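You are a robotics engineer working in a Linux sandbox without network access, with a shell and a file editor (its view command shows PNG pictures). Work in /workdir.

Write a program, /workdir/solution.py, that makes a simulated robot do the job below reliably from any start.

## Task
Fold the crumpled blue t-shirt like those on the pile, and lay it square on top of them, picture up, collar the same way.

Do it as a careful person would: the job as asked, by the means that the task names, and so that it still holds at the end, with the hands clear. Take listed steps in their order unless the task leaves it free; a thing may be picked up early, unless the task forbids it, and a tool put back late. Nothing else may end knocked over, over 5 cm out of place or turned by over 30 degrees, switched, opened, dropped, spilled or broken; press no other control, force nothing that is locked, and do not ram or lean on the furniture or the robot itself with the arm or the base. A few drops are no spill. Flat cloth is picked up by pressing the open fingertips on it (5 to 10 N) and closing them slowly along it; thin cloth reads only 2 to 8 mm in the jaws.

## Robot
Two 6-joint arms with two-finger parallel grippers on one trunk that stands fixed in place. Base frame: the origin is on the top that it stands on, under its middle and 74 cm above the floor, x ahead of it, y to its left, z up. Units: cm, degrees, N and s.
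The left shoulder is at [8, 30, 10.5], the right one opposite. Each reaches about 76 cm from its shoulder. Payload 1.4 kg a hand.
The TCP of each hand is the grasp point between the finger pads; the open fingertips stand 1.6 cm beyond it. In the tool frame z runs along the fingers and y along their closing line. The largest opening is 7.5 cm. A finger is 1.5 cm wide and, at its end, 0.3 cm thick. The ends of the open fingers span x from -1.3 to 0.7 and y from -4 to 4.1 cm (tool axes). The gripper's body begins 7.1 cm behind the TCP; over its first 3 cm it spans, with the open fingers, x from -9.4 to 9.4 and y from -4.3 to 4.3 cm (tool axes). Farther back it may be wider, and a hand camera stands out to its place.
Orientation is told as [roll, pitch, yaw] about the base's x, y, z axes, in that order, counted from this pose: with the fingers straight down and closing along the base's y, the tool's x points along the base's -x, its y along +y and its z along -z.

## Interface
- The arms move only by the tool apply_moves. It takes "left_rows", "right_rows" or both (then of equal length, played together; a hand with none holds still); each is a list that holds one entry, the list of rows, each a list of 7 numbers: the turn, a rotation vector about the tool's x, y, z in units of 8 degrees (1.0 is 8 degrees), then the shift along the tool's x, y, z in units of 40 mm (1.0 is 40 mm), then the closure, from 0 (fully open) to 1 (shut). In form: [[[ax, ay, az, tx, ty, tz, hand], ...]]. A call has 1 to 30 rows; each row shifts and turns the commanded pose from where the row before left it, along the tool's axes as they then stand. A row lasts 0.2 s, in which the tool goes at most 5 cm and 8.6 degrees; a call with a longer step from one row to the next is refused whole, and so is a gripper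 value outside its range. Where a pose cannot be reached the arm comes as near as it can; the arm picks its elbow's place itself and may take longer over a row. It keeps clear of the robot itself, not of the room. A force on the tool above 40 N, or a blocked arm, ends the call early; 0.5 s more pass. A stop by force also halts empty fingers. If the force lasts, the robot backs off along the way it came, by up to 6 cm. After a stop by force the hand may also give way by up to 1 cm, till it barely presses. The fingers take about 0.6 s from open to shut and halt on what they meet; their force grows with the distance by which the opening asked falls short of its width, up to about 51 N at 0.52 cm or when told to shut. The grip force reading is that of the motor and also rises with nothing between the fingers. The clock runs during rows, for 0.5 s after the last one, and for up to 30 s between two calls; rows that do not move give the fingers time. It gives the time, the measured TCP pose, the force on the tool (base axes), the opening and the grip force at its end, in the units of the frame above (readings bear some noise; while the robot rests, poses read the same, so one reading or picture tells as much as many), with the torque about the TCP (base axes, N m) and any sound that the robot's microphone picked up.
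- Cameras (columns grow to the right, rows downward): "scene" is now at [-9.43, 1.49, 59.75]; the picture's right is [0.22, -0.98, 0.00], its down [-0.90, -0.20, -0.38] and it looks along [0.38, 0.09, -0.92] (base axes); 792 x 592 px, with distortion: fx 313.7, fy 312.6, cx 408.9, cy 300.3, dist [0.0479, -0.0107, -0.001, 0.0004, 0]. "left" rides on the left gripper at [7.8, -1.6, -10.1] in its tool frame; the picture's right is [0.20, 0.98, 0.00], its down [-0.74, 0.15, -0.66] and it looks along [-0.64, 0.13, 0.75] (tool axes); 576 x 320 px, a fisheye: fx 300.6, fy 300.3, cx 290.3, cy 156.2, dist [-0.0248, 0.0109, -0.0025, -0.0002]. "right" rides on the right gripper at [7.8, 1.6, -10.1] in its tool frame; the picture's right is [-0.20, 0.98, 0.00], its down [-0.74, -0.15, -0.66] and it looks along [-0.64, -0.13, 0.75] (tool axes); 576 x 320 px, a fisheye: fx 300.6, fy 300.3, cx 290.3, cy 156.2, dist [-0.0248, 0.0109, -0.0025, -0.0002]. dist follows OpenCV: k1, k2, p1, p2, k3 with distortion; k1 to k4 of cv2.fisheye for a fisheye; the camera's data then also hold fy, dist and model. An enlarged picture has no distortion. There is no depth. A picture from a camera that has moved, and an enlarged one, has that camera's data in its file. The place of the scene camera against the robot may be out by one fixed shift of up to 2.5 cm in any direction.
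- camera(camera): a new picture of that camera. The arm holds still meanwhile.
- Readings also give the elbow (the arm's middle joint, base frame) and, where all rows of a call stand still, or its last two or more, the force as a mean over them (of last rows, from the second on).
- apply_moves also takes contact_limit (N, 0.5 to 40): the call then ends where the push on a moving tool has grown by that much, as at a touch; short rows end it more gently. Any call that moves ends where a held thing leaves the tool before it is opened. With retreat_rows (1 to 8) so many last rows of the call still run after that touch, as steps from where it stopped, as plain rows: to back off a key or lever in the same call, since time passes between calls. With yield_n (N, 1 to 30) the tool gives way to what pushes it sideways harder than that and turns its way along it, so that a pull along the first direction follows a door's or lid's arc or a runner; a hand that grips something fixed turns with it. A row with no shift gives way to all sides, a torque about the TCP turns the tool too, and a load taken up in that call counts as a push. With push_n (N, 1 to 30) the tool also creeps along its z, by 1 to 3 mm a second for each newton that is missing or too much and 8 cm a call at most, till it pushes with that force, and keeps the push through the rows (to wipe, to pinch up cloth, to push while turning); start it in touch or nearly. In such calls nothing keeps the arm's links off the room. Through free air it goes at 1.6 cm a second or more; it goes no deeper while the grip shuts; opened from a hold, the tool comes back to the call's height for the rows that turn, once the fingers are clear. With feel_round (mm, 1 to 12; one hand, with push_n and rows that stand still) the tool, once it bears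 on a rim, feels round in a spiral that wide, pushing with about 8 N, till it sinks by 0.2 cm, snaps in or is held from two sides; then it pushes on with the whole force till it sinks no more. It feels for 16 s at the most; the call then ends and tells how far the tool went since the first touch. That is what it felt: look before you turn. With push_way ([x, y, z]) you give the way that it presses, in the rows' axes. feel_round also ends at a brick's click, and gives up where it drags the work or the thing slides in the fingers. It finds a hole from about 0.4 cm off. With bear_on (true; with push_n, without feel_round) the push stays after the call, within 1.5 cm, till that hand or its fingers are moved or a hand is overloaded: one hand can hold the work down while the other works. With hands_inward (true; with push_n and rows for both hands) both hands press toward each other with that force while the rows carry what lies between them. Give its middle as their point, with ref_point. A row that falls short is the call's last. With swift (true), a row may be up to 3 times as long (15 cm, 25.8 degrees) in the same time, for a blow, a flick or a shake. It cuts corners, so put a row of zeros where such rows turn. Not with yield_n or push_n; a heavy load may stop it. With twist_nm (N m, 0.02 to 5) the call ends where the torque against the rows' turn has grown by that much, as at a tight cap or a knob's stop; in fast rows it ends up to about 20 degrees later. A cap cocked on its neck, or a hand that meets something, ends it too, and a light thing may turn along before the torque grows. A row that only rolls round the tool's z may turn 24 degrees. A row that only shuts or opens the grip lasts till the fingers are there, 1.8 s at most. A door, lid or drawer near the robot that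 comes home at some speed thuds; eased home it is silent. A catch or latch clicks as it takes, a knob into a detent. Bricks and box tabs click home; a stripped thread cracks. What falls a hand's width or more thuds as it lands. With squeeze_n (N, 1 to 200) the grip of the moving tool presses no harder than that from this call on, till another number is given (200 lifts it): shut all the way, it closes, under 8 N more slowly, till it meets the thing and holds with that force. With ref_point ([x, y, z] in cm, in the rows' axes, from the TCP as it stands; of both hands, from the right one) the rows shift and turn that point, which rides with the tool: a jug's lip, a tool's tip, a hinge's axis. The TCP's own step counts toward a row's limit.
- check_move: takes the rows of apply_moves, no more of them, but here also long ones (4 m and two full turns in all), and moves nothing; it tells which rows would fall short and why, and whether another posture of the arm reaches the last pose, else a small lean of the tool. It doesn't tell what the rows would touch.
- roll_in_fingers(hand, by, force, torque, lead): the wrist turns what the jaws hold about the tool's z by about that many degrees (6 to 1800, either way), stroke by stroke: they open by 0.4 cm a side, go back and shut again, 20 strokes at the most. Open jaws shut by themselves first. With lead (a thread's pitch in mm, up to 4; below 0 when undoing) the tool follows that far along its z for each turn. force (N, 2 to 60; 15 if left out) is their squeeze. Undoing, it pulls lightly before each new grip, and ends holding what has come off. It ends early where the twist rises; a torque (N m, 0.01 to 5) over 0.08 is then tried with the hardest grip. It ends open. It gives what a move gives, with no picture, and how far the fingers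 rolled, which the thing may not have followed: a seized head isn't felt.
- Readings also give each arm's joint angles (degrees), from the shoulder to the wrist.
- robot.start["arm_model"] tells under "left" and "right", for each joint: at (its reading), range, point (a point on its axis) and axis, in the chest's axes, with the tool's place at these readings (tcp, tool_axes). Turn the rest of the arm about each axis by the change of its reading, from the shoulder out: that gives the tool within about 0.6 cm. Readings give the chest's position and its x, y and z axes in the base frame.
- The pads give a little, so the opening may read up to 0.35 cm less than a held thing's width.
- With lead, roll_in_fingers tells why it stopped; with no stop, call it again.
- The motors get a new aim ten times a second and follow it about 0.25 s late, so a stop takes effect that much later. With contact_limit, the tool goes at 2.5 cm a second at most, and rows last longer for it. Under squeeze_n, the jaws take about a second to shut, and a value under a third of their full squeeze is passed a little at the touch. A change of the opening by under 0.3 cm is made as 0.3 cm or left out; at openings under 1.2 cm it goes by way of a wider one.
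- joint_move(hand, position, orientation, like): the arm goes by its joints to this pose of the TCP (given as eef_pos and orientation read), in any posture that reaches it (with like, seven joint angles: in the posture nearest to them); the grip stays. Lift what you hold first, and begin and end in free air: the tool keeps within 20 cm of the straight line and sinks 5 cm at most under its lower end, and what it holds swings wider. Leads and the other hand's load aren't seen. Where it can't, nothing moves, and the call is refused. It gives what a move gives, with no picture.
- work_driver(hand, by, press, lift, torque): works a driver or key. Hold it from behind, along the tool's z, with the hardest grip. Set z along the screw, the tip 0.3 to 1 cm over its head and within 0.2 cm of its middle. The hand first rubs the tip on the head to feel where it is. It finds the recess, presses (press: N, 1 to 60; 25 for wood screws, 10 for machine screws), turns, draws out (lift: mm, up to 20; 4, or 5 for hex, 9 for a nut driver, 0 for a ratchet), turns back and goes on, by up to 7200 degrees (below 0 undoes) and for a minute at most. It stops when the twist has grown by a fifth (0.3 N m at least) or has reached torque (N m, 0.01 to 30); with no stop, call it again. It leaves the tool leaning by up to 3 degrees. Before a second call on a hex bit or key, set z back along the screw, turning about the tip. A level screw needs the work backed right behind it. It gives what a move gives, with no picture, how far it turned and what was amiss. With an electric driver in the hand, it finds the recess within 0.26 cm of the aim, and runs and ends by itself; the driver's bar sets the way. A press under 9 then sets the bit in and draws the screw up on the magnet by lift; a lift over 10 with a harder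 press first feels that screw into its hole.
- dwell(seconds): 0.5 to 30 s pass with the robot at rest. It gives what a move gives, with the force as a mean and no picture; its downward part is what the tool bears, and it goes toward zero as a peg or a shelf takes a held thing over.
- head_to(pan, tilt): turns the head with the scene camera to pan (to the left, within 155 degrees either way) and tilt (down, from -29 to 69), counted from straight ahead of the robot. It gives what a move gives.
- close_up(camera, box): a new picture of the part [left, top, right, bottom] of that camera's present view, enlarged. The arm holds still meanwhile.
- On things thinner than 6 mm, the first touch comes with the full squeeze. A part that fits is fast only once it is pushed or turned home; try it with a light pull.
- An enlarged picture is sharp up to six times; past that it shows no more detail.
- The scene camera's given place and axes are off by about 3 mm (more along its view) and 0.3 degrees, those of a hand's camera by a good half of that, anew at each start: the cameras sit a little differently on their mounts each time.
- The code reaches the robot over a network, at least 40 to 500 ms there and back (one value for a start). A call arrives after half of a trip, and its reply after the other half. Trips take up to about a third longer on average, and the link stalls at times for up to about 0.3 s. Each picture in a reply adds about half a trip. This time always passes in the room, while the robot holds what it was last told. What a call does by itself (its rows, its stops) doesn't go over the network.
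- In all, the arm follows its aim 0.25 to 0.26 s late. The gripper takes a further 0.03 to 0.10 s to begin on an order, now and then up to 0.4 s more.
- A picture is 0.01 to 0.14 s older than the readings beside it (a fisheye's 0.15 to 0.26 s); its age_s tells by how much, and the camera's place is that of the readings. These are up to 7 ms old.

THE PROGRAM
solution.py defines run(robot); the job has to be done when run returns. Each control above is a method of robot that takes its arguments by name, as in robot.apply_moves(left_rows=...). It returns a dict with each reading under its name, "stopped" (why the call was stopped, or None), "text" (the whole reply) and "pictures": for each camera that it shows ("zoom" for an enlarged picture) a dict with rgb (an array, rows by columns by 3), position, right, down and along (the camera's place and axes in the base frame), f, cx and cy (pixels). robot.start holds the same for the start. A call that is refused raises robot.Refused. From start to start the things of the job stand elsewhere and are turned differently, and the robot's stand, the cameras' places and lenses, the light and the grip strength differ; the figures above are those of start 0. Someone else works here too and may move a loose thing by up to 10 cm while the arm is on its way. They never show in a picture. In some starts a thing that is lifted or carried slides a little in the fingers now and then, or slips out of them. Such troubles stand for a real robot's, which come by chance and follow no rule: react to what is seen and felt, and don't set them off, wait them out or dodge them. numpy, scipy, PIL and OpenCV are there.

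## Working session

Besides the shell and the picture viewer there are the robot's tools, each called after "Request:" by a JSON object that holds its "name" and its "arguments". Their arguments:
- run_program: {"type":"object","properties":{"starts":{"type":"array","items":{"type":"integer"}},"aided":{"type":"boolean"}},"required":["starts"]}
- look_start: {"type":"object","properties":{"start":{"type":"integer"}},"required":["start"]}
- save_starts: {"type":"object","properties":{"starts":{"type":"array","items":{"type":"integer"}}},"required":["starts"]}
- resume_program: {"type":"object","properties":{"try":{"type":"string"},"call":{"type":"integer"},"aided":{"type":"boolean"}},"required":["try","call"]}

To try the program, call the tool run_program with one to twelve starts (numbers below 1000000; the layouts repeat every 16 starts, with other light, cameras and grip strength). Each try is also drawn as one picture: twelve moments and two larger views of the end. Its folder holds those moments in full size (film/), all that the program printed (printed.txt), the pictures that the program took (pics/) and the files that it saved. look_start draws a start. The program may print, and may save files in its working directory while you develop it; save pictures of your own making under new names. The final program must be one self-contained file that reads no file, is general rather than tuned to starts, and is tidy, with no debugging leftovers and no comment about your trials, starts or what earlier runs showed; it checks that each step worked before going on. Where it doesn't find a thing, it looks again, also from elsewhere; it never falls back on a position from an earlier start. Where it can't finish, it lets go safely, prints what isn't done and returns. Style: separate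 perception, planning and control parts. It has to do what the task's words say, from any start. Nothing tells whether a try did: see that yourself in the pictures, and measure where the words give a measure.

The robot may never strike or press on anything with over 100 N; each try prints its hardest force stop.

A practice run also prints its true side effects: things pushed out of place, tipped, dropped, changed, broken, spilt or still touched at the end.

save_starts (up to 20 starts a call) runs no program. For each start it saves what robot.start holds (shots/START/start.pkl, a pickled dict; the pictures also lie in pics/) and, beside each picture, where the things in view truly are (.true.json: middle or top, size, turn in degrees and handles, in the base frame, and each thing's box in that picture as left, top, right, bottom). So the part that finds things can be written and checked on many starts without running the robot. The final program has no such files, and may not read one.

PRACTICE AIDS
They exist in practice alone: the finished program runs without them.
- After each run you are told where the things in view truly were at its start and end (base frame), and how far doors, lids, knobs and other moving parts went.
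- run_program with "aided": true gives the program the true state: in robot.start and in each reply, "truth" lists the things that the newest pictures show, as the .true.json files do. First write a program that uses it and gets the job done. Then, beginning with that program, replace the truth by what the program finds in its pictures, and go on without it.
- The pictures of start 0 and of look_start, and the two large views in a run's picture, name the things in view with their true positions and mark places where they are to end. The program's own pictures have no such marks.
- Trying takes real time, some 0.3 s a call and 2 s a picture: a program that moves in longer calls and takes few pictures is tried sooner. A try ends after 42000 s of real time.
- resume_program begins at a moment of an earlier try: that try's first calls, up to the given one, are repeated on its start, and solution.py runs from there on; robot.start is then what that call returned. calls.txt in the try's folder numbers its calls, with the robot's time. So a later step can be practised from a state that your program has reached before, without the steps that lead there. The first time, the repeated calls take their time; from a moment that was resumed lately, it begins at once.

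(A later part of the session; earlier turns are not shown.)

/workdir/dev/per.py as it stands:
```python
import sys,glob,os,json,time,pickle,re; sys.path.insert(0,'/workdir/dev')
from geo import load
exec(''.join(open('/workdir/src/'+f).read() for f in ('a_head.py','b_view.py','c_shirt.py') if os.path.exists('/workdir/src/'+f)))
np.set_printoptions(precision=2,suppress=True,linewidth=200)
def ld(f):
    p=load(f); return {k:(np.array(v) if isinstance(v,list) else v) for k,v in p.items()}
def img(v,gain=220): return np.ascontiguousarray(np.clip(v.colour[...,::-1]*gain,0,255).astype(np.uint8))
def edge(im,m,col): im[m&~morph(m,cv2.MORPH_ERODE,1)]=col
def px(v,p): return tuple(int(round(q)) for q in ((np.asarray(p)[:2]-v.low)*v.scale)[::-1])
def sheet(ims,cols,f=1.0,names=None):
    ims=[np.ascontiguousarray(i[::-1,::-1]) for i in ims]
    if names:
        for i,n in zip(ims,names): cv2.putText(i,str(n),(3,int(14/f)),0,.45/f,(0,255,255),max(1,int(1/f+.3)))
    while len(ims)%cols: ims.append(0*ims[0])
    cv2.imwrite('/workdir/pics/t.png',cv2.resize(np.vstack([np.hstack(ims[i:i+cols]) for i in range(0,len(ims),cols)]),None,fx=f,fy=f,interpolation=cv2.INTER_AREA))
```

```bash
cd /workdir; cat src/d_steps.py
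```

```text
# ======================================================================
# Planning: where to take the cloth and how to lay it
# ======================================================================

class CreasePlanner:
    """Chooses grasps and the way points of each laying. It moves nothing."""

    EDGE_GAP, PILE_GAP = 1.5, 4.2
    TUCK_ATTITUDES = {True: {"left": (-197, 0, 8), "right": (-10, 0, -20)}, False: {"left": (-180, 0, -10), "right": (15, 0, 10)}}

    def __init__(self, motion):
        self.motion, self.room, self.failed = motion, motion.room, []

    def crowding(self, points, margin, gap):
        """How badly cloth at these places would hang over the table's edge or lie on the pile."""
        return (shortfall(self.room.table.margin(points), margin) + shortfall(self.room.pile.distance(points), gap)).sum(-1)

    def grasp(self, side, xy, yaw, turn=180.0):
        """The cost and the grasp at xy that is easiest with this yaw, or with it turned by multiples of turn."""
        azimuth = self.motion.azimuth(side, xy)
        yaws = azimuth + wrap(yaw + turn * np.arange(round(360 / turn)) - azimuth)
        poses = np.array([[*xy, self.room.floor(xy), a, lean, 0, 1] for a in yaws for lean in (0, -20, 20, 40)])
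        costs = self.motion.trouble({side: poses}) + ((poses[:, 3] - azimuth) / 120) ** 2 + np.abs(poses[:, 4]) / 200
        return costs.min() + shortfall(self.room.table.margin(xy), 2.5), (xy, poses[costs.argmin(), 3:6])

    def best_grasp(self, side, sight, merit, depth=2.6):
        """The grasp behind the point of the outline that has the most merit, is in reach and has not just failed."""
        merit = np.where(sight.free, merit, -np.inf)
        for _ in range(40):
            index = merit.argmax()
            xy = sight.inside(index, depth)
            cost, grasp = self.grasp(side, xy, heading(xy - sight.outline.points[index]))
            if cost < 1.5 and np.isfinite(merit[index]) and all(norm(xy - place) > 2 for place in self.failed):
                return grasp
            merit[norm(sight.outline.points - sight.outline.points[index]) < 1.5] = -np.inf
        raise Setback(f"no edge of the shirt is in reach of the {side} hand")

    def loose_end(self, sight, laid_out):
        """A hand and its grasp on a sleeve's end, or on the near end of a laid-out hem. The red side belongs in the right hand."""
        offsets = sight.outline.points - sight.centre
        if laid_out:
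            side = "right" if sight.print.stripes else "left"
            return side, self.best_grasp(side, sight, offsets @ unit(-135))
        stitched = ndimage.uniform_filter1d(np.minimum(sight.outline.stitch, 0.06), 44, mode="wrap")
        return "right", self.best_grasp("right", sight, stitched + 0.0008 * norm(offsets))

    def off_pile(self):
        """The hand that reaches the shirt on the pile best, and its grasp."""
        pile = self.room.pile
        options = [(*self.grasp(side, xy, pile.up, 90), side) for side in SIDES for xy in pile.centre + [[0, 0], [-4, 4], [4, 4]] @ pile.axes.T]
        cost, grasp, side = min(options, key=lambda option: option[0] + 3 * any(norm(option[1][0] - place) < 2 for place in self.failed))
        return side, grasp

    def tail(self, side, sight, held):
        """The grasp on the end that is farthest from the held place."""
        return self.best_grasp(side, sight, norm(sight.outline.points - held))

    @staticmethod
    def depth(sight, ends):
        """How far each point of the outline lies beyond the line between the ends that the shirt was laid by."""
        return np.where(sight.free, (sight.outline.points - ends["right"]) @ unit(heading(ends["left"] - ends["right"]) - 90), 0)

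    def apex_merit(self, sight, ends, keeper):
        """Is largest at the corner of the lower edge that is farthest from the keeper's end."""
        depth = self.depth(sight, ends)
        lower = np.minimum(depth - 0.7 * depth.max(), 0)
        return norm(sight.outline.points - ends[keeper]) + 0.5 * depth + 4 * lower + sight.outline.bend(2.0) / 30

    def keeper(self, sight, ends):
        """The hand whose end is to be kept, while the other one takes a corner of the lower edge."""
        return max(SIDES, key=lambda side: self.apex_merit(sight, ends, side).max())

    def apex(self, sight, ends, held):
        """The grasps on the keeper's end, unless that is still held, and on the corner that is farthest from it."""
        keeper = held[0] if held else self.keeper(sight, ends)
        grasps = {OTHER[keeper]: self.best_grasp(OTHER[keeper], sight, self.apex_merit(sight, ends, keeper))}
        if not held:
            offsets, outward = sight.outline.points - ends[keeper], unit(heading(ends[keeper] - ends[OTHER[keeper]]))
            grasps[keeper] = self.best_grasp(keeper, sight, offsets @ outward - 0.5 * norm(offsets))
        return grasps

    def hem_grasps(self, hem):
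        """Both hands' grasps on the hem's corners; None where they are out of reach."""
        along = (hem[1] - hem[0]) / norm(hem[1] - hem[0])
        inward = turn2(90) @ along
        right, left = sorted([hem[0] + 2.5 * along + 2.3 * inward, hem[1] - 2.5 * along + 2.3 * inward], key=lambda xy: xy[1])
        normal = heading(left - right) - 90
        options = {"right": self.grasp("right", right, normal + 25, 360), "left": self.grasp("left", left, normal - 25, 360)}
        return None if max(cost for cost, _ in options.values()) > 1.5 else {side: option[1] for side, option in options.items()}

    @staticmethod
    def pair(stations, span, attitudes):
        """Way points for two hands so far apart, from stations (middle, z, heading from the right hand to the left)."""
        return {side: [goal(middle + sign * span / 2 * unit(line), z, np.add(attitudes[side], [line, 0, 0])) for middle, z, line in stations]
                for side, sign in (("left", 1), ("right", -1))}

    def trail(self, side, place):
        """One hand lets the shirt hang, and then draws it out across the table."""
        sign = 1 if side == "right" else -1
        marks = np.array([[9, 19 * sign], [0, -21 * sign]])
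        lane = min((np.array(shift, float) for shift in itertools.product(range(19, 26), range(0, 5))),
                   key=lambda shift: self.crowding(shift + marks, 4, 1) + ((shift - [24, 0]) ** 2) @ [0.05, 0.1])
        way = [goal(lane + [dx, sign * y], z, (sign * 60, 30, 0))
               for dx, y, z in ((0, 8, 38.5), (0, 18.5, 51.5), (0, 18.5, 43.5), (-1, -15.5, 6.5), (-1, -19.5, 2.1))]
        return {side: [goal(place[:2], max(place[2], self.room.floor(place[:2]) + 13.5))] + way[:2]}, {side: way[2:]}

    def lane(self):
        """Where along y the hem of a hanging shirt has the most room in front of the robot."""
        return min(np.arange(-6.0, 8.0, 0.5), key=lambda y: self.crowding(np.array([[30.5, y - 16], [30.5, y + 16]]), 6, 4) + y * y / 20)

    def hang(self, places):
        """Both hands lift the shirt clear of the table."""
        span, middle = norm(places["left"] - places["right"]), (places["left"] + places["right"]) / 2
        line = 90 + wrap(heading(places["left"] - places["right"]) - 90)
        return self.pair([(middle, 12.5, line), (np.array([37.5, self.lane()]), 41, 90)], span, {"left": (-115, 20, 0), "right": (-65, 20, 0)})

    def show_tail(self, span, lower):
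        """Lays the lower part of a hanging shirt flat, the farther out the lower the hands start, and gathers the rest behind it."""
        y, hanging, aside = self.lane(), {"left": (-115, 10, 0), "right": (-65, 10, 0)}, {"left": (-95, 8, -15), "right": (-85, 8, 15)}
        ways = [self.pair([(np.array([x, y]), z, 90)], min(span, most), attitudes) for x, z, most, attitudes in (
            (37.5, 38 - lower, 50, hanging), (14.3, 14.5 - lower, 38, hanging), (13, 8 - lower / 2, 35, aside), (13.5, 2.5, 35, aside))]
        return {side: [way[side][0] for way in ways] for side in SIDES}

    def spread(self, places):
        """Lets the shirt hang by its hem, turns it, and lays it flat with the collar to the left."""
        span, middle = norm(places["left"] - places["right"]), (places["left"] + places["right"]) / 2
        line = 90 + wrap(heading(places["left"] - places["right"]) - 90)
        marks = np.array([[6.8, 2], [6.8, 41], [16, 41]])
        corner = min((np.array(xy, float) for xy in itertools.product(range(13, 19), range(-25, -15))),
                     key=lambda xy: self.crowding(xy + marks, 5, 1) + ((xy - [16, -19]) ** 2).sum() / 10)
        end, attitudes = corner + [HALF_WIDTH, 1.0], {"left": (-115, 0, 0), "right": (-65, 0, 0)}
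        hang = self.pair([(middle, 16.5, line), (np.array([32, 4]), 47, 70), (end + [0, 42], 47, 0)], span, attitudes)
        lay = self.pair([(end + [0, 42], 43, 0), (end + [0, 3], 4.6, 0), (end, 1.8, 0)], span, attitudes)
        return hang, lay

    def fold_grasps(self, line, first):
        """The grasps on a fold line: the right hand at the hem, clear of the table's edge, the left one at the shoulder, clear of the pile."""
        up, inset = heading(line[1] - line[0]), np.arange(0, 4.1, 0.25)[:, None]
        hem, shoulder = line[0] + inset * unit(up), line[1] - inset * unit(up)
        hem = hem[np.argmin(shortfall(self.room.table.margin(hem), self.EDGE_GAP) + 0.01 * inset[:, 0])]
        shoulder = shoulder[np.argmin(shortfall(self.room.pile.distance(shoulder), self.PILE_GAP) + 0.01 * inset[:, 0])]
        options = {side: self.grasp(side, xy, up + self.TUCK_ATTITUDES[first][side][0], 360) for side, xy in (("right", hem), ("left", shoulder))}
        if max(cost for cost, _ in options.values()) > 3.5 or self.room.pile.distance(shoulder) < self.PILE_GAP - 1:
            return None
        return {side: option[1] for side, option in options.items()}

    def strip_place(self, span, width):
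        """Where the first fold of a strip leaves the most room for the second one: its middle and its heading."""
        bases = np.array([model.base for model in self.motion.models.values()])

        def cost(place):
            middle, up = np.array(place[:2]), place[2]
            *near, hem, shoulder = middle + (np.array([[0, -0.5], [0, 0.5], [1, -0.5], [0.9, 0.5]]) * [width, span]) @ turn2(up - 90).T
            cramped = shortfall(norm(np.array(near)[:, None] - bases), 14.5).sum() + 2 * shortfall(np.array(near)[:, 0], 14).sum()
            tight = 2 * shortfall(self.room.table.margin(hem), self.EDGE_GAP + 0.5) + shortfall(self.room.pile.distance(shoulder), self.PILE_GAP + 0.5)
            return cramped + tight + (middle - [16.5, 1.5]) ** 2 @ [0.05, 0.1] + (up - 90) ** 2 / 30

        *middle, up = min(itertools.product(np.arange(11, 20, 0.5), np.arange(-4, 8, 0.5), (87, 90, 93)), key=cost)
        return np.array(middle), up

    def tuck(self, places, width, first):
        """Lifts a fold line in over the shirt till its side hangs, and lays it outward so that the side ends up underneath."""
        span, middle = norm(places["left"] - places["right"]), (places["left"] + places["right"]) / 2
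        line = heading(places["left"] - places["right"])
        edge, up = self.strip_place(span, width) if first else (middle, line)
        inward, attitudes = unit(up + (-90 if first else 90)), self.TUCK_ATTITUDES[first]
        stations = [(edge + s * inward, z, up) for s, z in (P["tuck1"] if first else P["tuck2"])]
        halfway = 0.6 * middle + 0.4 * stations[0][0], 0.6 * stations[0][1], line
        return self.pair([halfway, stations[0]], span, attitudes), self.pair(stations[1:], span + P["tstretch"], attitudes), -inward

    @staticmethod
    def waist_grasps(strip):
        """Both hands' grasps on the line along which a strip is folded in half."""
        across = (strip.width / 2 - P["inset"]) * unit(strip.up - 90)
        return {"right": (strip.waist - across, (strip.up - 90, P["rlean"], 0)), "left": (strip.waist + across, (strip.up - 90, P["llean"], 0))}

    def halve(self, places, strip):
        """Lifts a strip by its waist and rolls it over its hem, which stays on the table, till the lower half lies underneath.

        The packet comes to lie so far out that a slanted hand fits between it and the robot, but still on the table."""
        span, middle = norm(places["left"] - places["right"]), (places["left"] + places["right"]) / 2
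        line = heading(places["left"] - places["right"])
        roll = np.multiply(P["roll"], (strip.length / 2 + P["waist"]) / 20.7)
        across, shifts = np.clip(P["out"] - middle[0], 0, 3.5), np.arange(0, 4.1, 0.25)
        corners = middle + (across + strip.width / 2) * unit(line) + (shifts[:, None] + roll[-1, 0] - 1.5) * unit(line + 90)
        middle = middle + across * unit(line) + shifts[np.argmin(shortfall(self.room.table.margin(corners), 0.5) + 0.05 * shifts)] * unit(line + 90)
        return self.pair([(middle + s * unit(line + 90), z, line) for s, z in roll], span + P["stretch"],
                         {"left": (0, P["llean"], 0), "right": (0, P["rlean"], 0)})

    @staticmethod
    def clamp_attitude(side, up, slant):
        """A hand at one side of a packet, closing across it, with the fingers slanted toward its middle."""
        return (up - 180, 15, -slant) if side == "left" else (up, P["rcl"], -slant)

    @staticmethod
    def bite(packet, misses):
        """Where the fingertips are to hold all layers of a packet, from its middle: at its sides, short of the hem and the shoulders."""
        length = packet.size[1]
        along = min(length - 2.5, NECK_LEVEL - HEM_LEVEL - length) - P["along"] - length / 2
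        return np.array([min(P["half"], packet.size[0] / 2 - 3.2), along]) - misses * np.array([0.4, 1.5])

    def clamps(self, packet, bite):
        return {side: (packet.centre + turn2(packet.up - 90) @ (bite * [sign, 1]), self.clamp_attitude(side, packet.up, P["slant"][side]))
                for side, sign in (("left", 1), ("right", -1))}

    def stack(self, packet, bite, shift):
        """Lifts a packet by its open end, and lays it on the pile from the fold on, shifted in the pile's axes."""
        pile, drop = self.room.pile, packet.size[1] / 2 + bite[1]
        centre, up = pile.centre + pile.axes @ shift, packet.up + wrap(pile.up - packet.up)

        def station(centre, up, s, z, slants):
            return {side: goal(centre + turn2(up - 90) @ [sign * (bite[0] + P["widen"]), bite[1] + s], z, self.clamp_attitude(side, up, slant))
                    for side, sign, slant in zip(SIDES, (1, -1), slants)}

        lift = [station(packet.centre, packet.up, -3, 10, (15, 45)), station(packet.centre, packet.up, -8, drop + 5.5, (5, 45))]
        carry = [station(centre, up, 3.5 - drop, pile.height + drop + 2, (-10, 55))]
        lay = [station(centre, up, s, pile.height + z, slants)
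               for s, z, slants in ((5 - drop, drop - 2, (0, 50)), (-3.5, 5.5, (8, 48)), (0, P["low"], (20, 45)))]
        return [{side: [stop[side] for stop in part] for side in SIDES} for part in (lift, carry, lay)]
```

```bash
cd /workdir; cat src/a_head.py src/c_shirt.py
```

```text
import contextlib
import itertools
import re
from collections import namedtuple

import cv2
import numpy as np
from scipy import ndimage, optimize, spatial
from scipy.spatial.transform import Rotation

SIDES = ("left", "right")
OTHER = {"left": "right", "right": "left"}


def unit(degrees):
    a = np.radians(degrees)
    return np.stack([np.cos(a), np.sin(a)], -1)


def heading(v):
    return np.degrees(np.arctan2(v[..., 1], v[..., 0]))


def wrap(degrees, period=360.0):
    return (degrees + period / 2) % period - period / 2


def norm(v):
    return np.linalg.norm(v, axis=-1)


def turn2(degrees):
    c, s = unit(degrees)
    return np.array([[c, -s], [s, c]])


def segment_distance(p, a, b):
    ab = b - a
    t = np.clip(((p - a) * ab).sum(-1) / ((ab * ab).sum(-1) + 1e-9), 0, 1)
    return norm(p - a - t[..., None] * ab)


# ======================================================================
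# Perception: the shirt
# ======================================================================

# The flat shirt, measured from the middle of its print: across (toward the orange stripe) and toward the collar.
HALF_WIDTH = 16.0
SIDE_EDGE = 15.0
HEM_LEVEL = -26.0
NECK_HALF = 4.9
NECK_LEVEL = 16.9
WAIST_LEVEL = -5.6
HEM_INSET = 2.7

Strip = namedtuple("Strip", "waist up width length")
Packet = namedtuple("Packet", "centre up size")


class Outline:
    """The closed edge of a patch of cloth, counter-clockwise in even steps, with its corners and stitched stretches."""

    STEP = 0.25

    def __init__(self, view, cloth):
        contour = max(cv2.findContours(cloth.astype(np.uint8), cv2.RETR_EXTERNAL, cv2.CHAIN_APPROX_NONE)[0], key=len)
        raw = ndimage.gaussian_filter1d(view.low + contour[:, 0, ::-1] / view.scale, 1.5, axis=0, mode="wrap")
        if cv2.contourArea(raw.astype(np.float32), oriented=True) < 0:
            raw = raw[::-1]
        length = np.r_[0, np.cumsum(norm(np.diff(raw, axis=0)))]
        self.points = np.stack([np.interp(np.arange(0, length[-1], self.STEP), length, column) for column in raw.T], 1)
        self.inward = unit(heading(self.ahead(0.75) - self.ahead(-0.75)) + 90)
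        self.stitch = self.stitching(view)

    def ahead(self, distance):
        return np.roll(self.points, -round(distance / self.STEP), 0)

    def bend(self, reach):
        """By how many degrees the edge turns at each point, between the points so far before and after it."""
        return wrap(heading(self.ahead(reach) - self.points) - heading(self.points - self.ahead(-reach)))

    def stitching(self, view):
        """How much darker a thin line is, that runs beside the edge as the seam of a hem does."""
        depths = np.arange(0.5, 2.5, 0.1)
        shade = np.log(view.at(view.colour[..., 1:].mean(-1), self.points[:, None] + depths[:, None] * self.inward[:, None]) + 0.02)
        shade = ndimage.gaussian_filter(shade, (2.0, 0.7), mode=("wrap", "nearest"))
        line = np.minimum(shade[:, :-8], shade[:, 8:]) - shade[:, 4:-4]
        return ndimage.gaussian_filter1d(np.clip(line.max(1), 0, 0.12), 4, mode="wrap")

    def corners(self):
        bend = self.bend(2.0)
        return np.nonzero((bend > 40) & (bend == ndimage.maximum_filter1d(bend, 13, mode="wrap")))[0]


class Sight:
    """The shirt as it lies on the table."""

    def __init__(self, view, cloth, room):
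        self.view, self.cloth, self.outline, self.print = view, cloth, Outline(view, cloth), Print(view, cloth)
        points = self.outline.points
        self.free = (room.table.margin(points) > 1.0) & ~room.pile.hides(points, 1.6)
        self.area, self.centre = cloth.sum() / view.scale ** 2, view.xy[cloth].mean(0)

    def inside(self, index, depth):
        """The place on the cloth that lies so deep behind this point of the outline."""
        near = self.view.xy[self.cloth & (norm(self.view.xy - self.outline.points[index]) < depth + 1.5)]
        way = near.mean(0) - self.outline.points[index]
        return self.outline.points[index] + depth * way / norm(way)

    def hem(self, whole=True):
        """The right and left end of a straight, stitched edge on the far side. A whole hem shows both of its square corners."""
        outline, found = self.outline, []
        for first, last in itertools.permutations(outline.corners(), 2):
            stretch = (first + np.arange((last - first) % len(outline.points) + 1)) % len(outline.points)
            ends = outline.points[[first, last]]
            chord, inward = norm(ends[1] - ends[0]), heading(ends[1] - ends[0]) + 90
            bow = np.abs((outline.points[stretch] - ends[0]) @ unit(inward)).max()
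            if not (24 < chord < 33.5 and len(stretch) * outline.STEP < 1.055 * chord and bow < 2.6 and abs(wrap(inward - 180)) < 25):
                continue
            flanks = heading(np.array([outline.ahead(-3.5)[first], outline.ahead(3.5)[last]]) - ends)
            square = chord > 27.5 and np.abs(wrap(flanks - inward)).max() < 30 and self.free[stretch].all()
            if (square or not whole) and np.minimum(outline.stitch[stretch] / 0.035, 1).mean() > 0.25:
                found.append((chord, ends))
        return max(found, key=lambda edge: edge[0])[1] if found else None


class Figure:
    """A shirt that lies face up, measured in the frame of its print: across (toward the orange stripe) and toward the collar."""

    def __init__(self, sight):
        self.sight, self.origin, self.up = sight, sight.print.centre, sight.print.up
        self.near = self.far = None
        folds = [self.edge(facing, across, (HEM_LEVEL + 2, 10)) for facing, across in ((180, (-12.5, -6)), (0, (6, 12.5)))]
        folds = [fold for fold in itertools.takewhile(lambda fold: len(fold) > 90, folds)]
        if folds:
            self.up -= np.degrees(np.arctan(np.mean([np.polyfit(fold[:, 1], fold[:, 0], 1)[0] for fold in folds])))
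            self.near = np.median(self.edge(180, (-13.5, -5), (HEM_LEVEL + 2, 10))[:, 0])
        if len(folds) == 2:
            self.far = np.median(self.edge(0, (5, 13.5), (HEM_LEVEL + 2, 10))[:, 0])

    def points(self):
        return (self.sight.outline.points - self.origin) @ turn2(self.up - 90)

    def place(self, across, along):
        return self.origin + turn2(self.up - 90) @ [across, along]

    def edge(self, facing, across, along):
        """The free points of the outline in a window that face this way (0: to the orange side)."""
        points, outward = self.points(), heading(-self.sight.outline.inward) - self.up + 90
        inside = ((points > [across[0], along[0]]) & (points < [across[1], along[1]])).all(1)
        return points[inside & self.sight.free & (np.abs(wrap(outward - facing)) < 50)]

    def neck(self, sign):
        """The sharp corner at one side of the collar (sign 1: the orange side), or where the print says it should be."""
        points, expected = self.points(), np.array([sign * NECK_HALF, NECK_LEVEL])
        away = np.abs(points - expected)
        merit = np.where(self.sight.free & (away[:, 0] < 4.5), self.sight.outline.bend(1.25) - away @ [3, 12], 0)
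        return points[merit.argmax()] if merit.max() > 12 else expected

    def line(self, sign, low, high):
        """The ends of the fold line at the hem and at the shoulder, so far from the cloth's middle; None if it lies badly."""
        side = self.edge(90 - 90 * sign, sorted([sign * 10.5, sign * 20]), (HEM_LEVEL + 2, -2))
        if len(side) < 20:
            return None
        side = side[side[:, 1] < side[:, 1].min() + 10]
        across = sign * (np.percentile(sign * side[:, 0], 75) - SIDE_EDGE + low)
        hem = self.edge(-90, (across - 5, across + 3), (HEM_LEVEL - 3, HEM_LEVEL + 3))
        if len(hem) < 8:
            return None
        shoulder = self.neck(sign) + [sign * (high - NECK_HALF), -2.2 - 0.35 * (high - NECK_HALF)]
        return self.place(across, np.median(hem[:, 1]) + HEM_INSET), self.place(*shoulder)

    def fold_line(self):
        """The line along which the next side is to be folded under: first the red one, then the orange one."""
        if self.near is None:
            return self.line(-1, *P["near"])
        return self.line(1, *P["far"]) if self.far is None and self.points()[:, 0].min() > self.near - 3.5 else None

    def strip(self, width):
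        """The waist, heading and width of a shirt whose sides are both neatly folded under; else None."""
        if self.far is None:
            return None
        points, middle = self.points(), (self.near + self.far) / 2
        hem, neck = np.median(points[(points[:, 1] < -15) & (np.abs(points[:, 0] - middle) < 6), 1]), points[:, 1].max()
        sticking_out = max(points[:, 0].max() - self.far, self.near - points[:, 0].min(), hem - points[:, 1].min())
        log("   strip", np.array([self.near, self.far, hem, neck, sticking_out]))  # DEV
        if abs(self.far - self.near - width) > 2.5 or abs(middle) > 2 or sticking_out > 2 or abs(neck - hem - NECK_LEVEL + HEM_LEVEL) > 3:
            return None
        return Strip(self.place(middle, (neck + hem) / 2 + P["waist"]), self.up, self.far - self.near, neck - hem)

    def packet(self, size):
        """The middle, heading and size of a shirt that is folded neatly to about this size; else None."""
        near, far = (self.edge(facing, across, (WAIST_LEVEL + 1, 11)) for facing, across in ((180, (-12.5, -5)), (0, (5, 13))))
        fold = self.edge(-90, (-6, 6), (WAIST_LEVEL - 4, WAIST_LEVEL + 4))
        if min(len(near), len(far), len(fold)) < 30:
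            return None
        askew = np.arctan(np.mean([np.polyfit(side[:, 1], side[:, 0], 1)[0] for side in (near, far)]))
        self.up -= np.degrees(askew)
        near, far, fold = (points @ turn2(np.degrees(askew)).T for points in (near, far, fold))
        points = self.points()
        low, high = np.array([np.median(near[:, 0]), np.median(fold[:, 1])]), np.array([np.median(far[:, 0]), points[:, 1].max()])
        sticking_out = np.r_[low - points.min(0), points.max(0) - high].max()
        log("   packet", low, high, sticking_out, self.up)  # DEV
        high[0] -= 0.5
        if np.abs(high - low - size).max() > 3.5 or sticking_out > 2.5:
            return None
        return Packet(self.place(*(low + high) / 2), self.up, high - low)


class Stacked:
    """The shirt on the pile: where its print lies against that of the pile, and how far any cloth stands out beyond the pile."""

    def __init__(self, view, pile):
        cloth = min(view.patches(view.cloth, 100), key=lambda patch: norm(view.xy[patch] - pile.centre).min(), default=view.cloth)
        self.print = Print(view, cloth)
        levels = np.linspace(0, view.z, 9)
        self.overhang = np.min([pile.distance(view.on_level(view.xy[cloth], z)) for z in levels], 0).max(initial=0)
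        if self.print.whole:
            self.turn = wrap(self.print.up - pile.up)
            self.offset = (self.print.centre - pile.print_centre) @ pile.axes

    def fault(self):
        """What is amiss, in words; None if the shirt lies well."""
        if not self.print.whole:
            return "its picture does not show whole"
        if abs(self.turn) > 9:
            return "it lies askew"
        if self.overhang > 3.0 or np.abs(self.offset).max() > 3.0:
            return "it stands out beyond the pile"
        return None
```

```bash
cd /workdir; cat src/d_motion.py; cat src/b_view.py
```

```text
# ======================================================================
# Planning: arm motion
# ======================================================================

CLEARANCES = 1.4, 2.4, 3.6
SLACK = 14.0, 20.0, 20.0
TIP = 1.6


def tool_axes(attitude):
    """Tool axes for (yaw, lean, tilt): the fingers lean toward the heading yaw, and tilt to its left."""
    (c, cl, ct), (s, sl, st) = (f(np.radians(np.moveaxis(attitude, -1, 0))) for f in (np.cos, np.sin))
    ahead, y, up = np.stack([c, s, 0 * c], -1), np.stack([-s * ct, c * ct, st], -1), np.stack([s * st, -c * st, ct], -1)
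    cl, sl = cl[..., None], sl[..., None]
    return np.stack([-ahead * cl - up * sl, y, ahead * sl - up * cl], -1)


def shortfall(values, least):
    return np.maximum(0, least - values) ** 2


class ArmModel:
    """Closed-form kinematics of one arm, and balls that cover its links."""

    HAND = np.array([[0.3, 4.3, 1.6, 0.6], [0.3, -4.3, 1.6, 0.6], [-0.6, 6.5, -6.5, 1.1], [-0.6, -6.5, -6.5, 1.1],
                     [-8.7, 5.2, -6.2, 1.4], [-8.7, -5.2, -6.2, 1.4], [-4.2, 7.8, -11.7, 1.0], [-4.2, -7.8, -11.7, 1.0],
                     [-4.4, 0.0, -9.0, 3.8], [-5.0, 0.0, -18.5, 5.6], [8.5, 2.2, -11.5, 1.7], [3.8, 0.7, -13.0, 1.2]])
    RADII = np.r_[HAND[:, 3], 4.3, 3.5, 4.0, 5.0, 6.0]
    ELBOW = 15
    MAST = (([-0.4, 0.0, 0.0], [-1.6, 0.0, 3.2], 6.0), ([1.6, 0.0, 7.0], [-19.0, 0.0, 56.5], 1.8))

    def __init__(self, start, side):
        model = start["arm_model"][side]
        chest = np.array(start["chest position"])
        point = np.array(model["point"]) + chest
        tcp, axes = np.array(model["tcp"]) + chest, np.array(model["tool_axes"]).T
        self.base = point[0, :2]
        self.shoulder = np.array([norm(point[1, :2] - self.base), point[1, 2]])
        self.upper, self.fore = norm(point[3] - point[1]), norm(point[4] - point[3])
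        wrist = point[6] + axes[:, 2] * ((point[5] - point[6]) @ axes[:, 2])
        self.wrist, self.neck = axes.T @ (wrist - tcp), norm(wrist - point[4])
        fore = point[4] - point[3]
        at = model["at"]
        self.crank = np.degrees(np.arctan2(fore[2], norm(fore[:2]))) + at[1] + at[3]
        self.limits = np.array(model["range"])[[1, 3, 4, 5, 6]]
        self.hand = np.vstack([self.HAND[:, :3] * [1, -np.sign(self.base[1]), 1], self.wrist])

    def solve(self, pose):
        """Returns the margins to the joints' limits (degrees) and the balls' centres."""
        p, axes = pose[..., :3], tool_axes(pose[..., 3:6])
        hand = p[..., None, :] + np.einsum("...ij,kj->...ki", axes, self.hand - [0, 0, TIP])
        flat = hand[..., -1, :2] - self.base
        r = norm(flat) + 1e-9
        out = np.concatenate([flat / r[..., None], 0 * r[..., None]], -1)
        up = np.array([0.0, 0.0, 1.0])
        across = np.cross(up, out)
        z = axes[..., 2]
        pitch = np.arctan2((z * out).sum(-1), -z[..., 2])
        sway = np.degrees(np.arcsin(np.clip((z * across).sum(-1), -1, 1)))
        axis5 = out * np.cos(pitch)[..., None] + up * np.sin(pitch)[..., None]
        roll = np.degrees(np.arctan2((axes[..., 1] * axis5).sum(-1), -(axes[..., 0] * axis5).sum(-1)))
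        dr = r - self.neck * np.sin(pitch) - self.shoulder[0]
        dz = hand[..., -1, 2] + self.neck * np.cos(pitch) - self.shoulder[1]
        d = np.hypot(dr, dz)
        rise = np.arctan2(dz, dr) + np.arccos(
            np.clip((d * d + self.upper ** 2 - self.fore ** 2) / (2 * d * self.upper), -1, 1))
        er, ez = self.upper * np.cos(rise), self.upper * np.sin(rise)
        q2 = 90 - np.degrees(rise)
        q3 = self.crank - q2 - np.degrees(np.arctan2(dz - ez, dr - er))
        q = np.stack([q2, q3, 180 - np.degrees(pitch) - q2 - q3, 90 + sway, roll], -1)
        reach = np.stack([8 * (self.upper + self.fore - d), 2 * (r - 4), 62 - np.abs(sway)], -1)
        margins = np.concatenate([q - self.limits[:, 0], self.limits[:, 1] - q, reach], -1)

        def place(a, b):
            return np.r_[self.base, 0] + out * (a + self.shoulder[0])[..., None] + up * (b + self.shoulder[1])[..., None]

        joint4, elbow = place(dr, dz), place(er, ez)
        links = [joint4, (2 * joint4 + elbow) / 3, (joint4 + 2 * elbow) / 3, elbow, place(er / 2, ez / 2)]
        return margins, np.concatenate([hand[..., :-1, :], np.stack(links, -2)], -2)

    def trouble(self, margins, balls, room, clearance):
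        """Zero for a pose that is well within reach and clear of the mast, the room and the arm itself."""
        hand, radii = balls[..., :len(self.HAND), :], self.HAND[:, 3]
        foot, up = np.r_[self.base, 0.0], np.array([0.0, 0.0, 1.0])
        gaps = [segment_distance(balls, np.array(a), np.array(b)) - r - self.RADII for a, b, r in self.MAST]
        gaps += [segment_distance(hand, f, f + 8 * up) - 4.2 - radii for f in (foot, foot * [1, -1, 1])]
        gaps += [segment_distance(hand, foot + self.shoulder[1] * up, balls[..., self.ELBOW, None, :]) - 6.0 - radii,
                 hand[..., 2:, 2] - room.floor(hand[..., 2:, :2]) - radii[2:] + 0.7,
                 room.wall_distance(balls[..., :2]) - self.RADII]
        return shortfall(margins / 3, 1.5).sum(-1) + shortfall(np.concatenate(gaps, -1), clearance).sum(-1)


class MotionPlanner:
    """Turns way points into rows. A pose is the fingertips' x, y, z, and yaw, lean, tilt and grip; the attitude gives way."""

    SPACING = np.array([3.0, 3.0, 3.0, 12.0, 12.0, 12.0, 1.0])

    def __init__(self, start, room):
        self.models, self.room = {side: ArmModel(start, side) for side in SIDES}, room

    def azimuth(self, side, xy):
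        return float(heading(np.asarray(xy[:2]) - self.models[side].base))

    def trouble(self, poses, clearance=CLEARANCES[0]):
        """The trouble of poses of one hand or of both, given by side."""
        solved = {side: self.models[side].solve(pose) for side, pose in poses.items()}
        total = sum(self.models[side].trouble(*solved[side], self.room, clearance) for side in poses)
        if len(poses) == 2:
            left, right = (solved[side][1] for side in SIDES)
            square = (left ** 2).sum(-1)[..., :, None] + (right ** 2).sum(-1)[..., None, :] - 2 * left @ right.swapaxes(-1, -2)
            gaps = np.sqrt(np.maximum(square, 0)) - ArmModel.RADII[:, None] - ArmModel.RADII
            total = total + shortfall(gaps, clearance + 1.2).sum((-1, -2))
        return total

    def knots(self, poses, ways):
        """Both hands' wished poses at close steps, as an array of step, side and pose."""
        count = len(next(iter(ways.values())))
        table = [[poses[side] for side in SIDES]]
        for k in range(count):
            table.append([[old if side not in ways or ways[side][k][i] is None else ways[side][k][i] for i, old in enumerate(pose)]
                          for side, pose in zip(SIDES, table[-1])])
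        table = np.array(table, float)
        counts = np.ceil(norm(np.diff(table, axis=0) / self.SPACING).max(1) + 1e-6).astype(int)
        return np.concatenate([table[:1]] + [np.linspace(a, b, n + 1)[1:] for a, b, n in zip(table, table[1:], counts)])

    def relax(self, wished, moving, clearance, slack=SLACK):
        """Bends the attitudes of the moving hands as little as will avoid trouble. Returns the poses and their cost."""
        low = wished[1:, moving, 2] - self.room.floor(wished[1:, moving, :2]) < 2.9
        weight = np.ones(low.shape + (3,)) / np.square(slack)
        weight[..., 2] *= 1 + 60 * low
        weight[-1] *= 6
        probes = np.vstack([np.zeros(3 * len(moving)), 0.05 * np.eye(3 * len(moving))]).reshape(-1, 1, len(moving), 3)

        def cost(flat):
            bend = flat.reshape(weight.shape)
            poses = np.repeat(wished[None, 1:], len(probes), 0)
            poses[:, :, moving, 3:6] += bend + probes
            trouble = 60 * self.trouble({side: poses[:, :, k] for k, side in enumerate(SIDES)}, clearance)
            jerk = np.diff(bend, axis=0, prepend=0)
            slope = (trouble[1:] - trouble[0]).T.reshape(bend.shape) / 0.05 + 2 * weight * bend - 0.04 * np.diff(jerk, axis=0, append=0)
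            return trouble[0].sum() + (weight * bend ** 2).sum() + 0.02 * (jerk ** 2).sum(), slope.ravel()

        outward = np.radians(heading(wished[1:, moving, :2] - [self.models[SIDES[k]].base for k in moving]) - wished[1:, moving, 3])
        guesses = [0 * weight, np.stack([0 * outward, 45 * np.cos(outward), 45 * np.sin(outward)], -1) - wished[1:, moving, 3:6] * [0, 1, 1]]
        best = None
        for guess in guesses:
            if best is None or best.fun > 8 * len(wished):
                result = optimize.minimize(cost, guess.ravel(), jac=True, method="L-BFGS-B", options={"maxiter": 120, "ftol": 1e-5})
                best = result if best is None or result.fun < best.fun else best
        poses = wished.copy()
        poses[1:, moving, 3:6] += best.x.reshape(weight.shape)
        return poses, best.fun

    def settle(self, poses, goals, clearance):
        """The poses nearest to these goals that are free of trouble."""
        wished = self.knots(poses, {side: [point] for side, point in goals.items()})[-1]
        settled = self.relax(np.array([wished] * 4), [k for k, side in enumerate(SIDES) if side in goals], clearance, (7, 20, 20))[0][-1]
        return {side: settled[k] for k, side in enumerate(SIDES) if side in goals}

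    def plan(self, poses, ways, speed, clearance, slack=SLACK):
        """One pose per row for each hand that has way points (in which None keeps a value)."""
        moving = [k for k, side in enumerate(SIDES) if side in ways]
        path, _ = self.relax(self.knots(poses, ways), moving, clearance, slack)
        axes = tool_axes(path[..., 3:6])
        turns = np.degrees(np.arccos(np.clip(((axes[1:] * axes[:-1]).sum((-1, -2)) - 1) / 2, -1, 1)))
        steps = np.abs(np.diff(path, axis=0))
        clock = np.r_[0, np.cumsum(np.max([norm(steps[..., :3]) / (0.2 * speed), turns / 7.8, steps[..., 6] / 0.3], (0, 2)) + 1e-6)]
        count = int(np.ceil(clock[-1]))
        pace = np.r_[0.3, 0.7, np.ones(count - 2), 0.7, 0.3] if count > 2 else np.ones(count)
        times = np.cumsum(pace) / pace.sum() * clock[-1]
        return {SIDES[k]: np.stack([np.interp(times, clock, column) for column in path[:, k].T], 1) for k in moving}
# ======================================================================
# Perception: pictures, table and pile
# ======================================================================

PRINT_SIZE = np.array([12.4, 8.3])
PRINT_HUES = ((355, 12), (47, 12), (135, 30), (322, 18), (21, 12))
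FOLDED_HEIGHT = 2.1
FRESH_HEIGHT = 3.0
ROUNDED_EDGE = 1.0


def project(picture, points):
    offset = points - picture["position"]
    depth = np.maximum(offset @ picture["along"], 1e-3)
    return np.stack([picture["cx"] + picture["f"] * (offset @ picture["right"]) / depth,
                     picture["cy"] + picture["f"] * (offset @ picture["down"]) / depth], -1)


def raised(xy, z):
    return np.concatenate([xy, np.full(np.shape(xy)[:-1] + (1,), z)], -1)


def sample(image, index):
    return ndimage.map_coordinates(image, np.moveaxis(index, -1, 0), order=1, mode="nearest")


def disc(radius):
    return cv2.getStructuringElement(cv2.MORPH_ELLIPSE, (2 * max(1, round(radius)) + 1,) * 2)


def morph(mask, operation, radius):
    return cv2.morphologyEx(mask.astype(np.uint8), operation, disc(radius)) > 0


def blobs(mask, least):
    """The connected parts of a mask that have so many pixels, the largest first."""
    labels, _ = ndimage.label(mask)
    sizes = np.bincount(labels.ravel())
    return [labels == k for k in np.argsort(-sizes) if k and sizes[k] >= least]


def camera_shift(picture):
    """The error of the camera's given place, from the inner ends of the arms' foot plates."""
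    grey = cv2.GaussianBlur(np.log(picture["rgb"].mean(2).astype(np.float32) + 20), (0, 0), 1.2)
    along, across = np.linspace(20.8, 24.5, 6), np.linspace(3.5, 8.5, 12)
    edge = [(2.5, y, 0.0, -1, 0) for y in along] + [(9.5, y, 0.4, 1, 0) for y in along] + [(x, 20.0, 0.0, 0, -1) for x in across]
    edge = np.vstack([edge, np.array(edge) * [1, -1, 1, 1, -1]])
    points, normals = edge[:, :3], raised(edge[:, 3:], 0.0)

    def contrast(shift, reach):
        outer, inner = (sample(grey, project(picture, points + k * reach * normals - shift[..., None, :])[..., ::-1]) for k in (1, -1))
        return np.minimum(outer - inner, 1.0).mean(-1)

    best = np.zeros(3)
    for span, reach in ((3.6, 0.35), (0.6, 0.1)):
        steps = np.linspace(-span, span, 25)
        shifts = best + np.stack(np.meshgrid(steps, steps, steps), -1).reshape(-1, 3)
        best = shifts[contrast(shifts, reach).argmax()]
    return best if contrast(best, 0.3) > 0.4 else None


def rectify(picture, low, high, scale, z):
    """The picture as if taken from straight above the level z: the places of its pixels and their colours."""
    xy = np.asarray(low, float) + np.moveaxis(np.indices((np.subtract(high, low) * scale).astype(int)), 0, -1) / scale
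    pixels = project(picture, raised(xy, z)).astype(np.float32)
    smooth = cv2.GaussianBlur(picture["rgb"].astype(np.float32), (0, 0), 0.7)
    return xy, cv2.remap(smooth, pixels[..., 0], pixels[..., 1], cv2.INTER_LINEAR)


class Table:
    """The colour of the table's top and its free edge."""

    LOW, HIGH = np.array([15.0, -40.0]), np.array([75.0, 38.0])

    def __init__(self, picture):
        xy, rgb = rectify(picture, self.LOW, self.HIGH, 4, 0.0)
        near = norm(xy - [15, 0]) < 22
        light = rgb.sum(-1) >= 0.72 * np.percentile(rgb[near].sum(-1), 95)
        self.white = np.median(rgb[near & light], 0)
        lightness = cv2.GaussianBlur((rgb / self.white).min(-1), (0, 0), 1.0)
        slope = np.stack(np.gradient(np.log(lightness + 0.1)), -1)
        rim = (norm(slope) > 0.03) & (ndimage.maximum_filter(lightness, 7) > 0.55) & (ndimage.minimum_filter(rgb.sum(-1), 9) > 0)
        points, outward, weight = xy[rim], heading(-slope[rim]), np.minimum(norm(slope[rim]), 0.15)

        def longest(facing):
            chosen = np.abs(wrap(outward - facing)) < 12
            votes, offsets = np.histogram(points[chosen] @ unit(facing), np.arange(5, 90, 0.1), weights=weight[chosen])
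            votes = ndimage.gaussian_filter1d(votes.astype(float), 3)
            return votes.max(), facing, offsets[votes.argmax()] + 0.05

        _, facing, offset = max(longest(facing) for facing in np.arange(-180, 180, 0.5))
        self.edge = np.r_[unit(facing), -offset]

    def margin(self, xy):
        """How far inside of the free edge these places are."""
        return -(xy @ self.edge[:2] + self.edge[2])


class TopView:
    """Colours, against the table's own, as seen from straight above. The first index runs along x, the second along y."""

    def __init__(self, picture, table, low, high, scale, z):
        self.low, self.scale, self.z, self.eye = np.array(low, float), scale, z, picture["position"]
        self.xy, rgb = rectify(picture, low, high, scale, z)
        self.colour = (rgb / table.white).astype(np.float32)
        self.hue, self.saturation, self.value = np.moveaxis(cv2.cvtColor(self.colour, cv2.COLOR_RGB2HSV), -1, 0)
        red, green, blue = np.moveaxis(cv2.GaussianBlur(self.colour, (0, 0), 0.08 * scale), -1, 0)
        self.blue = morph((blue > 1.58 * red + 0.005) & (green > 1.22 * red) & (blue > 1.12 * green), cv2.MORPH_OPEN, 0.2 * scale)
        dyed = (self.saturation > 0.3) & (self.value > 0.25) & ~self.blue & (table.margin(self.xy) > 0.5)
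        self.dyed = morph(dyed & (ndimage.distance_transform_edt(~self.blue) < 6 * scale), cv2.MORPH_OPEN, 0.3 * scale)
        bar = morph(self.dyed, cv2.MORPH_DILATE, 2 * scale) & morph(self.blue | self.dyed, cv2.MORPH_CLOSE, 1.2 * scale)
        self.cloth = ndimage.binary_fill_holes(self.blue | self.dyed | bar)

    def at(self, image, xy):
        return sample(image.astype(np.float32), (xy - self.low) * self.scale)

    def on_level(self, xy, z):
        """Where the things that show at xy stand, if they are at the height z."""
        return self.eye[:2] + (xy - self.eye[:2]) * (self.eye[2] - z) / (self.eye[2] - self.z)

    def patches(self, mask, area):
        return blobs(mask, area * self.scale ** 2)


class Print:
    """What shows of the picture on a shirt: five stripes, red at the left as the collar points up."""

    def __init__(self, view, cloth):
        stripes = [cloth & ~view.blue & (view.saturation > 0.25) & (view.value > 0.25) & (np.abs(wrap(view.hue - hue)) < reach)
                   for hue, reach in PRINT_HUES]
        stripes = [morph(stripe, cv2.MORPH_OPEN, 0.2 * view.scale) for stripe in stripes]
        self.stripes = {k: view.xy[s].mean(0) for k, s in enumerate(stripes) if s.sum() > 1.5 * view.scale ** 2}
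        self.up = self.centre = None
        self.whole = False
        if len(self.stripes) < 2:
            return
        self.up = float(heading(np.polyfit(list(self.stripes), np.array(list(self.stripes.values())), 1)[0])) + 90
        patch = blobs(morph(cloth & ~view.blue, cv2.MORPH_OPEN, 0.4 * view.scale), 0)
        if not patch:
            return
        points = view.xy[max(patch, key=lambda part: (part & np.any(stripes, 0)).sum())]
        self.centre, self.area = points.mean(0), len(points) / view.scale ** 2
        self.whole = len(self.stripes) >= 4 and self.area > 0.7 * PRINT_SIZE.prod()
        if self.whole:
            self.up += min(np.arange(-10, 10, 0.25), key=lambda a: self.extent(points, self.up + a).prod())
        self.size = self.extent(points, self.up)

    @staticmethod
    def extent(points, up):
        return np.ptp(np.percentile(points @ turn2(up - 90), [2, 98], axis=0), axis=0) / 0.96


class Pile:
    """The stack of folded shirts: the middle of its top, its size and height, and the heading of its collar."""

    def __init__(self, view, cloth, picture):
        self.up, self.axes = picture.up, turn2(picture.up - 90)
        rise = view.z + (view.eye[2] - view.z) * (1 - PRINT_SIZE[0] / picture.size[0])
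        self.height = FOLDED_HEIGHT * max(1, round(rise / FOLDED_HEIGHT))
        foot, top = (view.on_level(view.xy[cloth], z) @ self.axes for z in (0.5, self.height - 0.7))
        low = np.maximum(*(np.percentile(points, 0.3, axis=0) for points in (foot, top)))
        high = np.minimum(*(np.percentile(points, 99.7, axis=0) for points in (foot, top)))
        self.print_centre = view.on_level(picture.centre, self.height)
        middle = (low + high) / 2
        middle[0] = (middle[0] + self.print_centre @ self.axes[:, 0]) / 2
        self.centre, self.size = self.axes @ middle, high - low + 2 * ROUNDED_EDGE
        self.shadow = spatial.ConvexHull(view.on_level(view.xy[cloth], 0.0)).equations

    def distance(self, xy):
        """How far outside of the pile's foot these places are."""
        beyond = np.abs((xy - self.centre) @ self.axes) - self.size / 2
        return norm(np.maximum(beyond, 0)) + np.minimum(beyond.max(-1), 0)

    def hides(self, xy, reach):
        """Whether the pile shows at these places of the table's top, or within reach of them."""
        return (xy @ self.shadow[:, :2].T + self.shadow[:, 2]).max(-1) < reach


def find_pile(view, known=None):
    """The small patch of cloth that shows its whole print; if the pile is known, one that lies near its last place."""
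    for cloth in view.patches(view.cloth, 250):
        picture = Print(view, cloth)
        if picture.whole:
            pile = Pile(view, cloth, picture)
            if pile.size.max() < 27 and pile.size[0] < 0.92 * pile.size[1] and (known is None or norm(pile.centre - known.centre) < 14):
                return pile
    return None


class Room:
    """What the arms have to keep clear of. A wall is reckoned with behind the table."""

    TABLE_DEPTH = 75.0

    def __init__(self):
        self.table = self.pile = None

    def floor(self, xy):
        if self.pile is None:
            return np.zeros(np.shape(xy)[:-1])
        return self.pile.height * np.clip(1 - self.pile.distance(xy) / 1.5, 0, 1)

    def wall_distance(self, xy):
        return self.TABLE_DEPTH - (self.table.margin(xy) if self.table else 0 * xy[..., 0])
```

```bash
cd /workdir; ls runs | tail -20; cat dev/lg.sh dev/sum.sh; cat runs/040_start36/marks.txt | cut -c1-150; echo; cat runs/040_start43/marks.txt | cut -c1-150; cat dev/see.py
```

```text
039_start20
039_start22
039_start23
039_start24
039_start25
039_start26
039_start28
039_start30
040_start32
040_start33
040_start34
040_start35
040_start36
040_start37
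040_start39
040_start40
040_start41
040_start42
040_start43
040_start44
#!/bin/bash
grep -E "^\[|H\[|strip|^==|SETBACK|RESULT|audit|CHECK|TEXT" /workdir/runs/$1/log.txt | sed -E 's/w=[0-9]+ //; s/ +/ /g; s/e\[[^]]*\]//g; s/np.float64//g; s/array//g' | cut -c1-${2:-150}
#!/bin/bash
for r in $(ls -d /workdir/runs/$1* | sort -V); do echo "$(basename $r): $(grep -E '^==|SETBACK' $r/log.txt | sed -E 's/\{.*\} t//; s/== //; s/SETBACK/!/' | tr '\n' '|' | cut -c1-400)"; done
[1, "loose", {"right": [18.019700612197767, -10.662563412203369, 107.1969163334947, 0.0, 0.0]}]
[2, "tail", {"left": [15.627882062888933, 18.48563171754808, -90.26369623050475, -20.0, 0.0]}]
[3, "held", {}]
[4, "apex", {"right": [24.91480020694517, -5.969579601470218, -26.663058276265822, 0.0, 0.0]}]
[5, "held", {}]
[6, "tail", {"right": [14.515089911158071, -19.70122342655637, 82.46338448581939, -20.0, 0.0]}]
[7, "held", {}]
[8, "apex", {"right": [22.89771952499188, -13.208335586026788, -39.435367199618085, 0.0, 0.0]}]
[9, "held", {}]
[10, "apex", {"right": [23.639302555837673, -8.15558658564638, -23.68267567712053, 0.0, 0.0]}]
[11, "held", {}]
[12, "apex", {"right": [21.33890099109295, -9.970586966038766, -30.561545570123968, 0.0, 0.0]}]
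[13, "held", {}]
[14, "tail", {"right": [16.530832946579828, -18.894061840302626, 78.90277521865843, -20.0, 0.0]}]
[15, "held", {}]
[16, "apex", {"right": [20.941244983960924, -12.442362490115777, -38.10179907841895, 0.0, 0.0]}]
[17, "again", {}]
[18, "heldhem", {}]
[19, "apex", {"left": [28.042109209701135, 11.399792254082966, 23.256679676394768, 0.0, 0.0], "right": [14.259316458164115, -17.92520231747504, 100.00
[20, "held", {}]
[20, "end", {}]

[1, "loose", {"right": [21.275457941578523, -3.9780111276063908, 105.07062613581319, 0.0, 0.0]}]
[2, "tail", {"left": [16.6353488780152, 20.072829015304983, -68.57702024735859, -20.0, 0.0]}]
[3, "held", {}]
[4, "apex", {"left": [28.07451582542275, 13.042730113263582, 47.995426882692385, 0.0, 0.0]}]
[5, "heldhem", {}]
[6, "hem", {"right": [23.736482028938344, -9.934211623009569, 16.01544372825061, 0.0, 0.0], "left": [27.60406607629916, 14.527425125652483, -33.984556
[7, "tuck", {"right": [25.810123544575156, -16.8787490331142, 80.52187180789173, 0.0, 0.0], "left": [25.476273790053376, 19.77326523316643, -106.47812
[8, "loose", {"right": [14.542057062512875, -16.659590826085388, 44.33418736043519, 0.0, 0.0]}]
[9, "tail", {"left": [24.344279555471317, 20.40697221756179, -95.24583940461896, 0.0, 0.0]}]
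[10, "again", {}]
[11, "held", {}]
[12, "apex", {"right": [33.86256916619369, -1.222733508939549, -10.82609340075011, 0.0, 0.0]}]
[13, "held", {}]
[14, "apex", {"right": [36.08020911132795, 4.252698947384687, -24.847451362699097, 0.0, 0.0]}]
[15, "held", {}]
[16, "apex", {"right": [25.863024790343008, -7.61467884796294, 123.2147153299388, 0.0, 0.0]}]
[17, "held", {}]
[18, "apex", {"right": [20.336848869667786, -3.6095790038831885, 147.673605480222, 0.0, 0.0]}]
[18, "end", {}]
# see.py cols scale  run_glob[:looks] ...   montage of looks with marks
exec(open('/workdir/dev/per.py').read())
def log(*a): pass
LOW,HIGH=np.array([2.,-38]),np.array([66.,46])
def objs(d):
    room=Room(); t=Table.__new__(Table); t.white,t.edge=d['white'],d['edge']; room.table=t
    p=Pile.__new__(Pile); p.__dict__.update(d['pile']); room.pile=p; return room
def sight_of(d):
    room=objs(d); pic,low,high=d['pics'][-1]
    v=TopView(pic,room.table,low,high,10,0.4)
    ps=v.patches(v.cloth&~room.pile.hides(v.xy,0.8),50)
    return Sight(v,ps[0],room),room
def marks(run):
    m={}
    if os.path.exists(run+'/marks.txt'):
        for l in open(run+'/marks.txt'):
            k,label,g=json.loads(l); m.setdefault(k,[]).append((label,g))
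    return m
def tile(f,scale=5):
    d=pickle.load(open(f,'rb')); run=os.path.dirname(f); k=int(f[-6:-4]); s,room=sight_of(d)
    v=TopView(d['pics'][0][0],room.table,LOW,HIGH,scale,0.4); im=img(v)
    z=TopView(d['pics'][-1][0],room.table,LOW,HIGH,scale,0.4); lo,hi=d['pics'][-1][1:]
    m=((v.xy>lo)&(v.xy<hi)).all(-1); im[m]=img(z)[m]
    im=np.ascontiguousarray((255*(im/255.)**0.7).astype(np.uint8))
    for p,st,fr in zip(s.outline.points[::2],s.outline.stitch[::2],s.free[::2]):
        if st>0.03: cv2.circle(im,px(v,p),1,(0,255,255),-1)
    t=d.get('truth')
    if t:
        for i,c in enumerate(t['own_corners']): cv2.circle(im,px(v,c),3,(0,0,255) if i<2 else (0,160,0),-1)
        cv2.circle(im,px(v,t['neck']),3,(255,255,255),-1)
    lab=''
    for label,g in marks(run).get(k,[]):
        lab+=' '+label
        for side,(x,y,yaw,*_) in g.items():
            col=(255,0,255) if side=='left' else (0,140,255); c=np.array([x,y]); u=unit(yaw+90)*1.8
            cv2.line(im,px(v,c-u),px(v,c+u),col,2); cv2.line(im,px(v,c),px(v,c+unit(yaw)*1.5),col,1)
    return im,f"{run.split('/')[-1].replace('_start','s')} #{k}{lab} t{d['t']:.0f}"
if __name__=='__main__':
    files=[]
    for a in sys.argv[3:]:
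        pat,_,ks=a.partition(':')
        for run in sorted(glob.glob('/workdir/runs/'+pat),key=lambda r:[int(x) for x in re.findall(r'\d+',r)]):
            fs=sorted(glob.glob(run+'/look*.pkl'))
            if ks: fs=[fs[int(k)-(int(k)>0)] for k in ks.split(',') if len(fs)>=abs(int(k))]
            files+=fs
    ts=[tile(f,float(sys.argv[2])) for f in files]
    sheet([t[0] for t in ts],int(sys.argv[1]),1.0,[t[1] for t in ts])
```

```bash
cd /workdir; python3 dev/see.py 5 4 040_start36; cp pics/t.png pics/a.png; python3 dev/see.py 5 4 040_start43; cp pics/t.png pics/b.png
```

```text
(no output)
```

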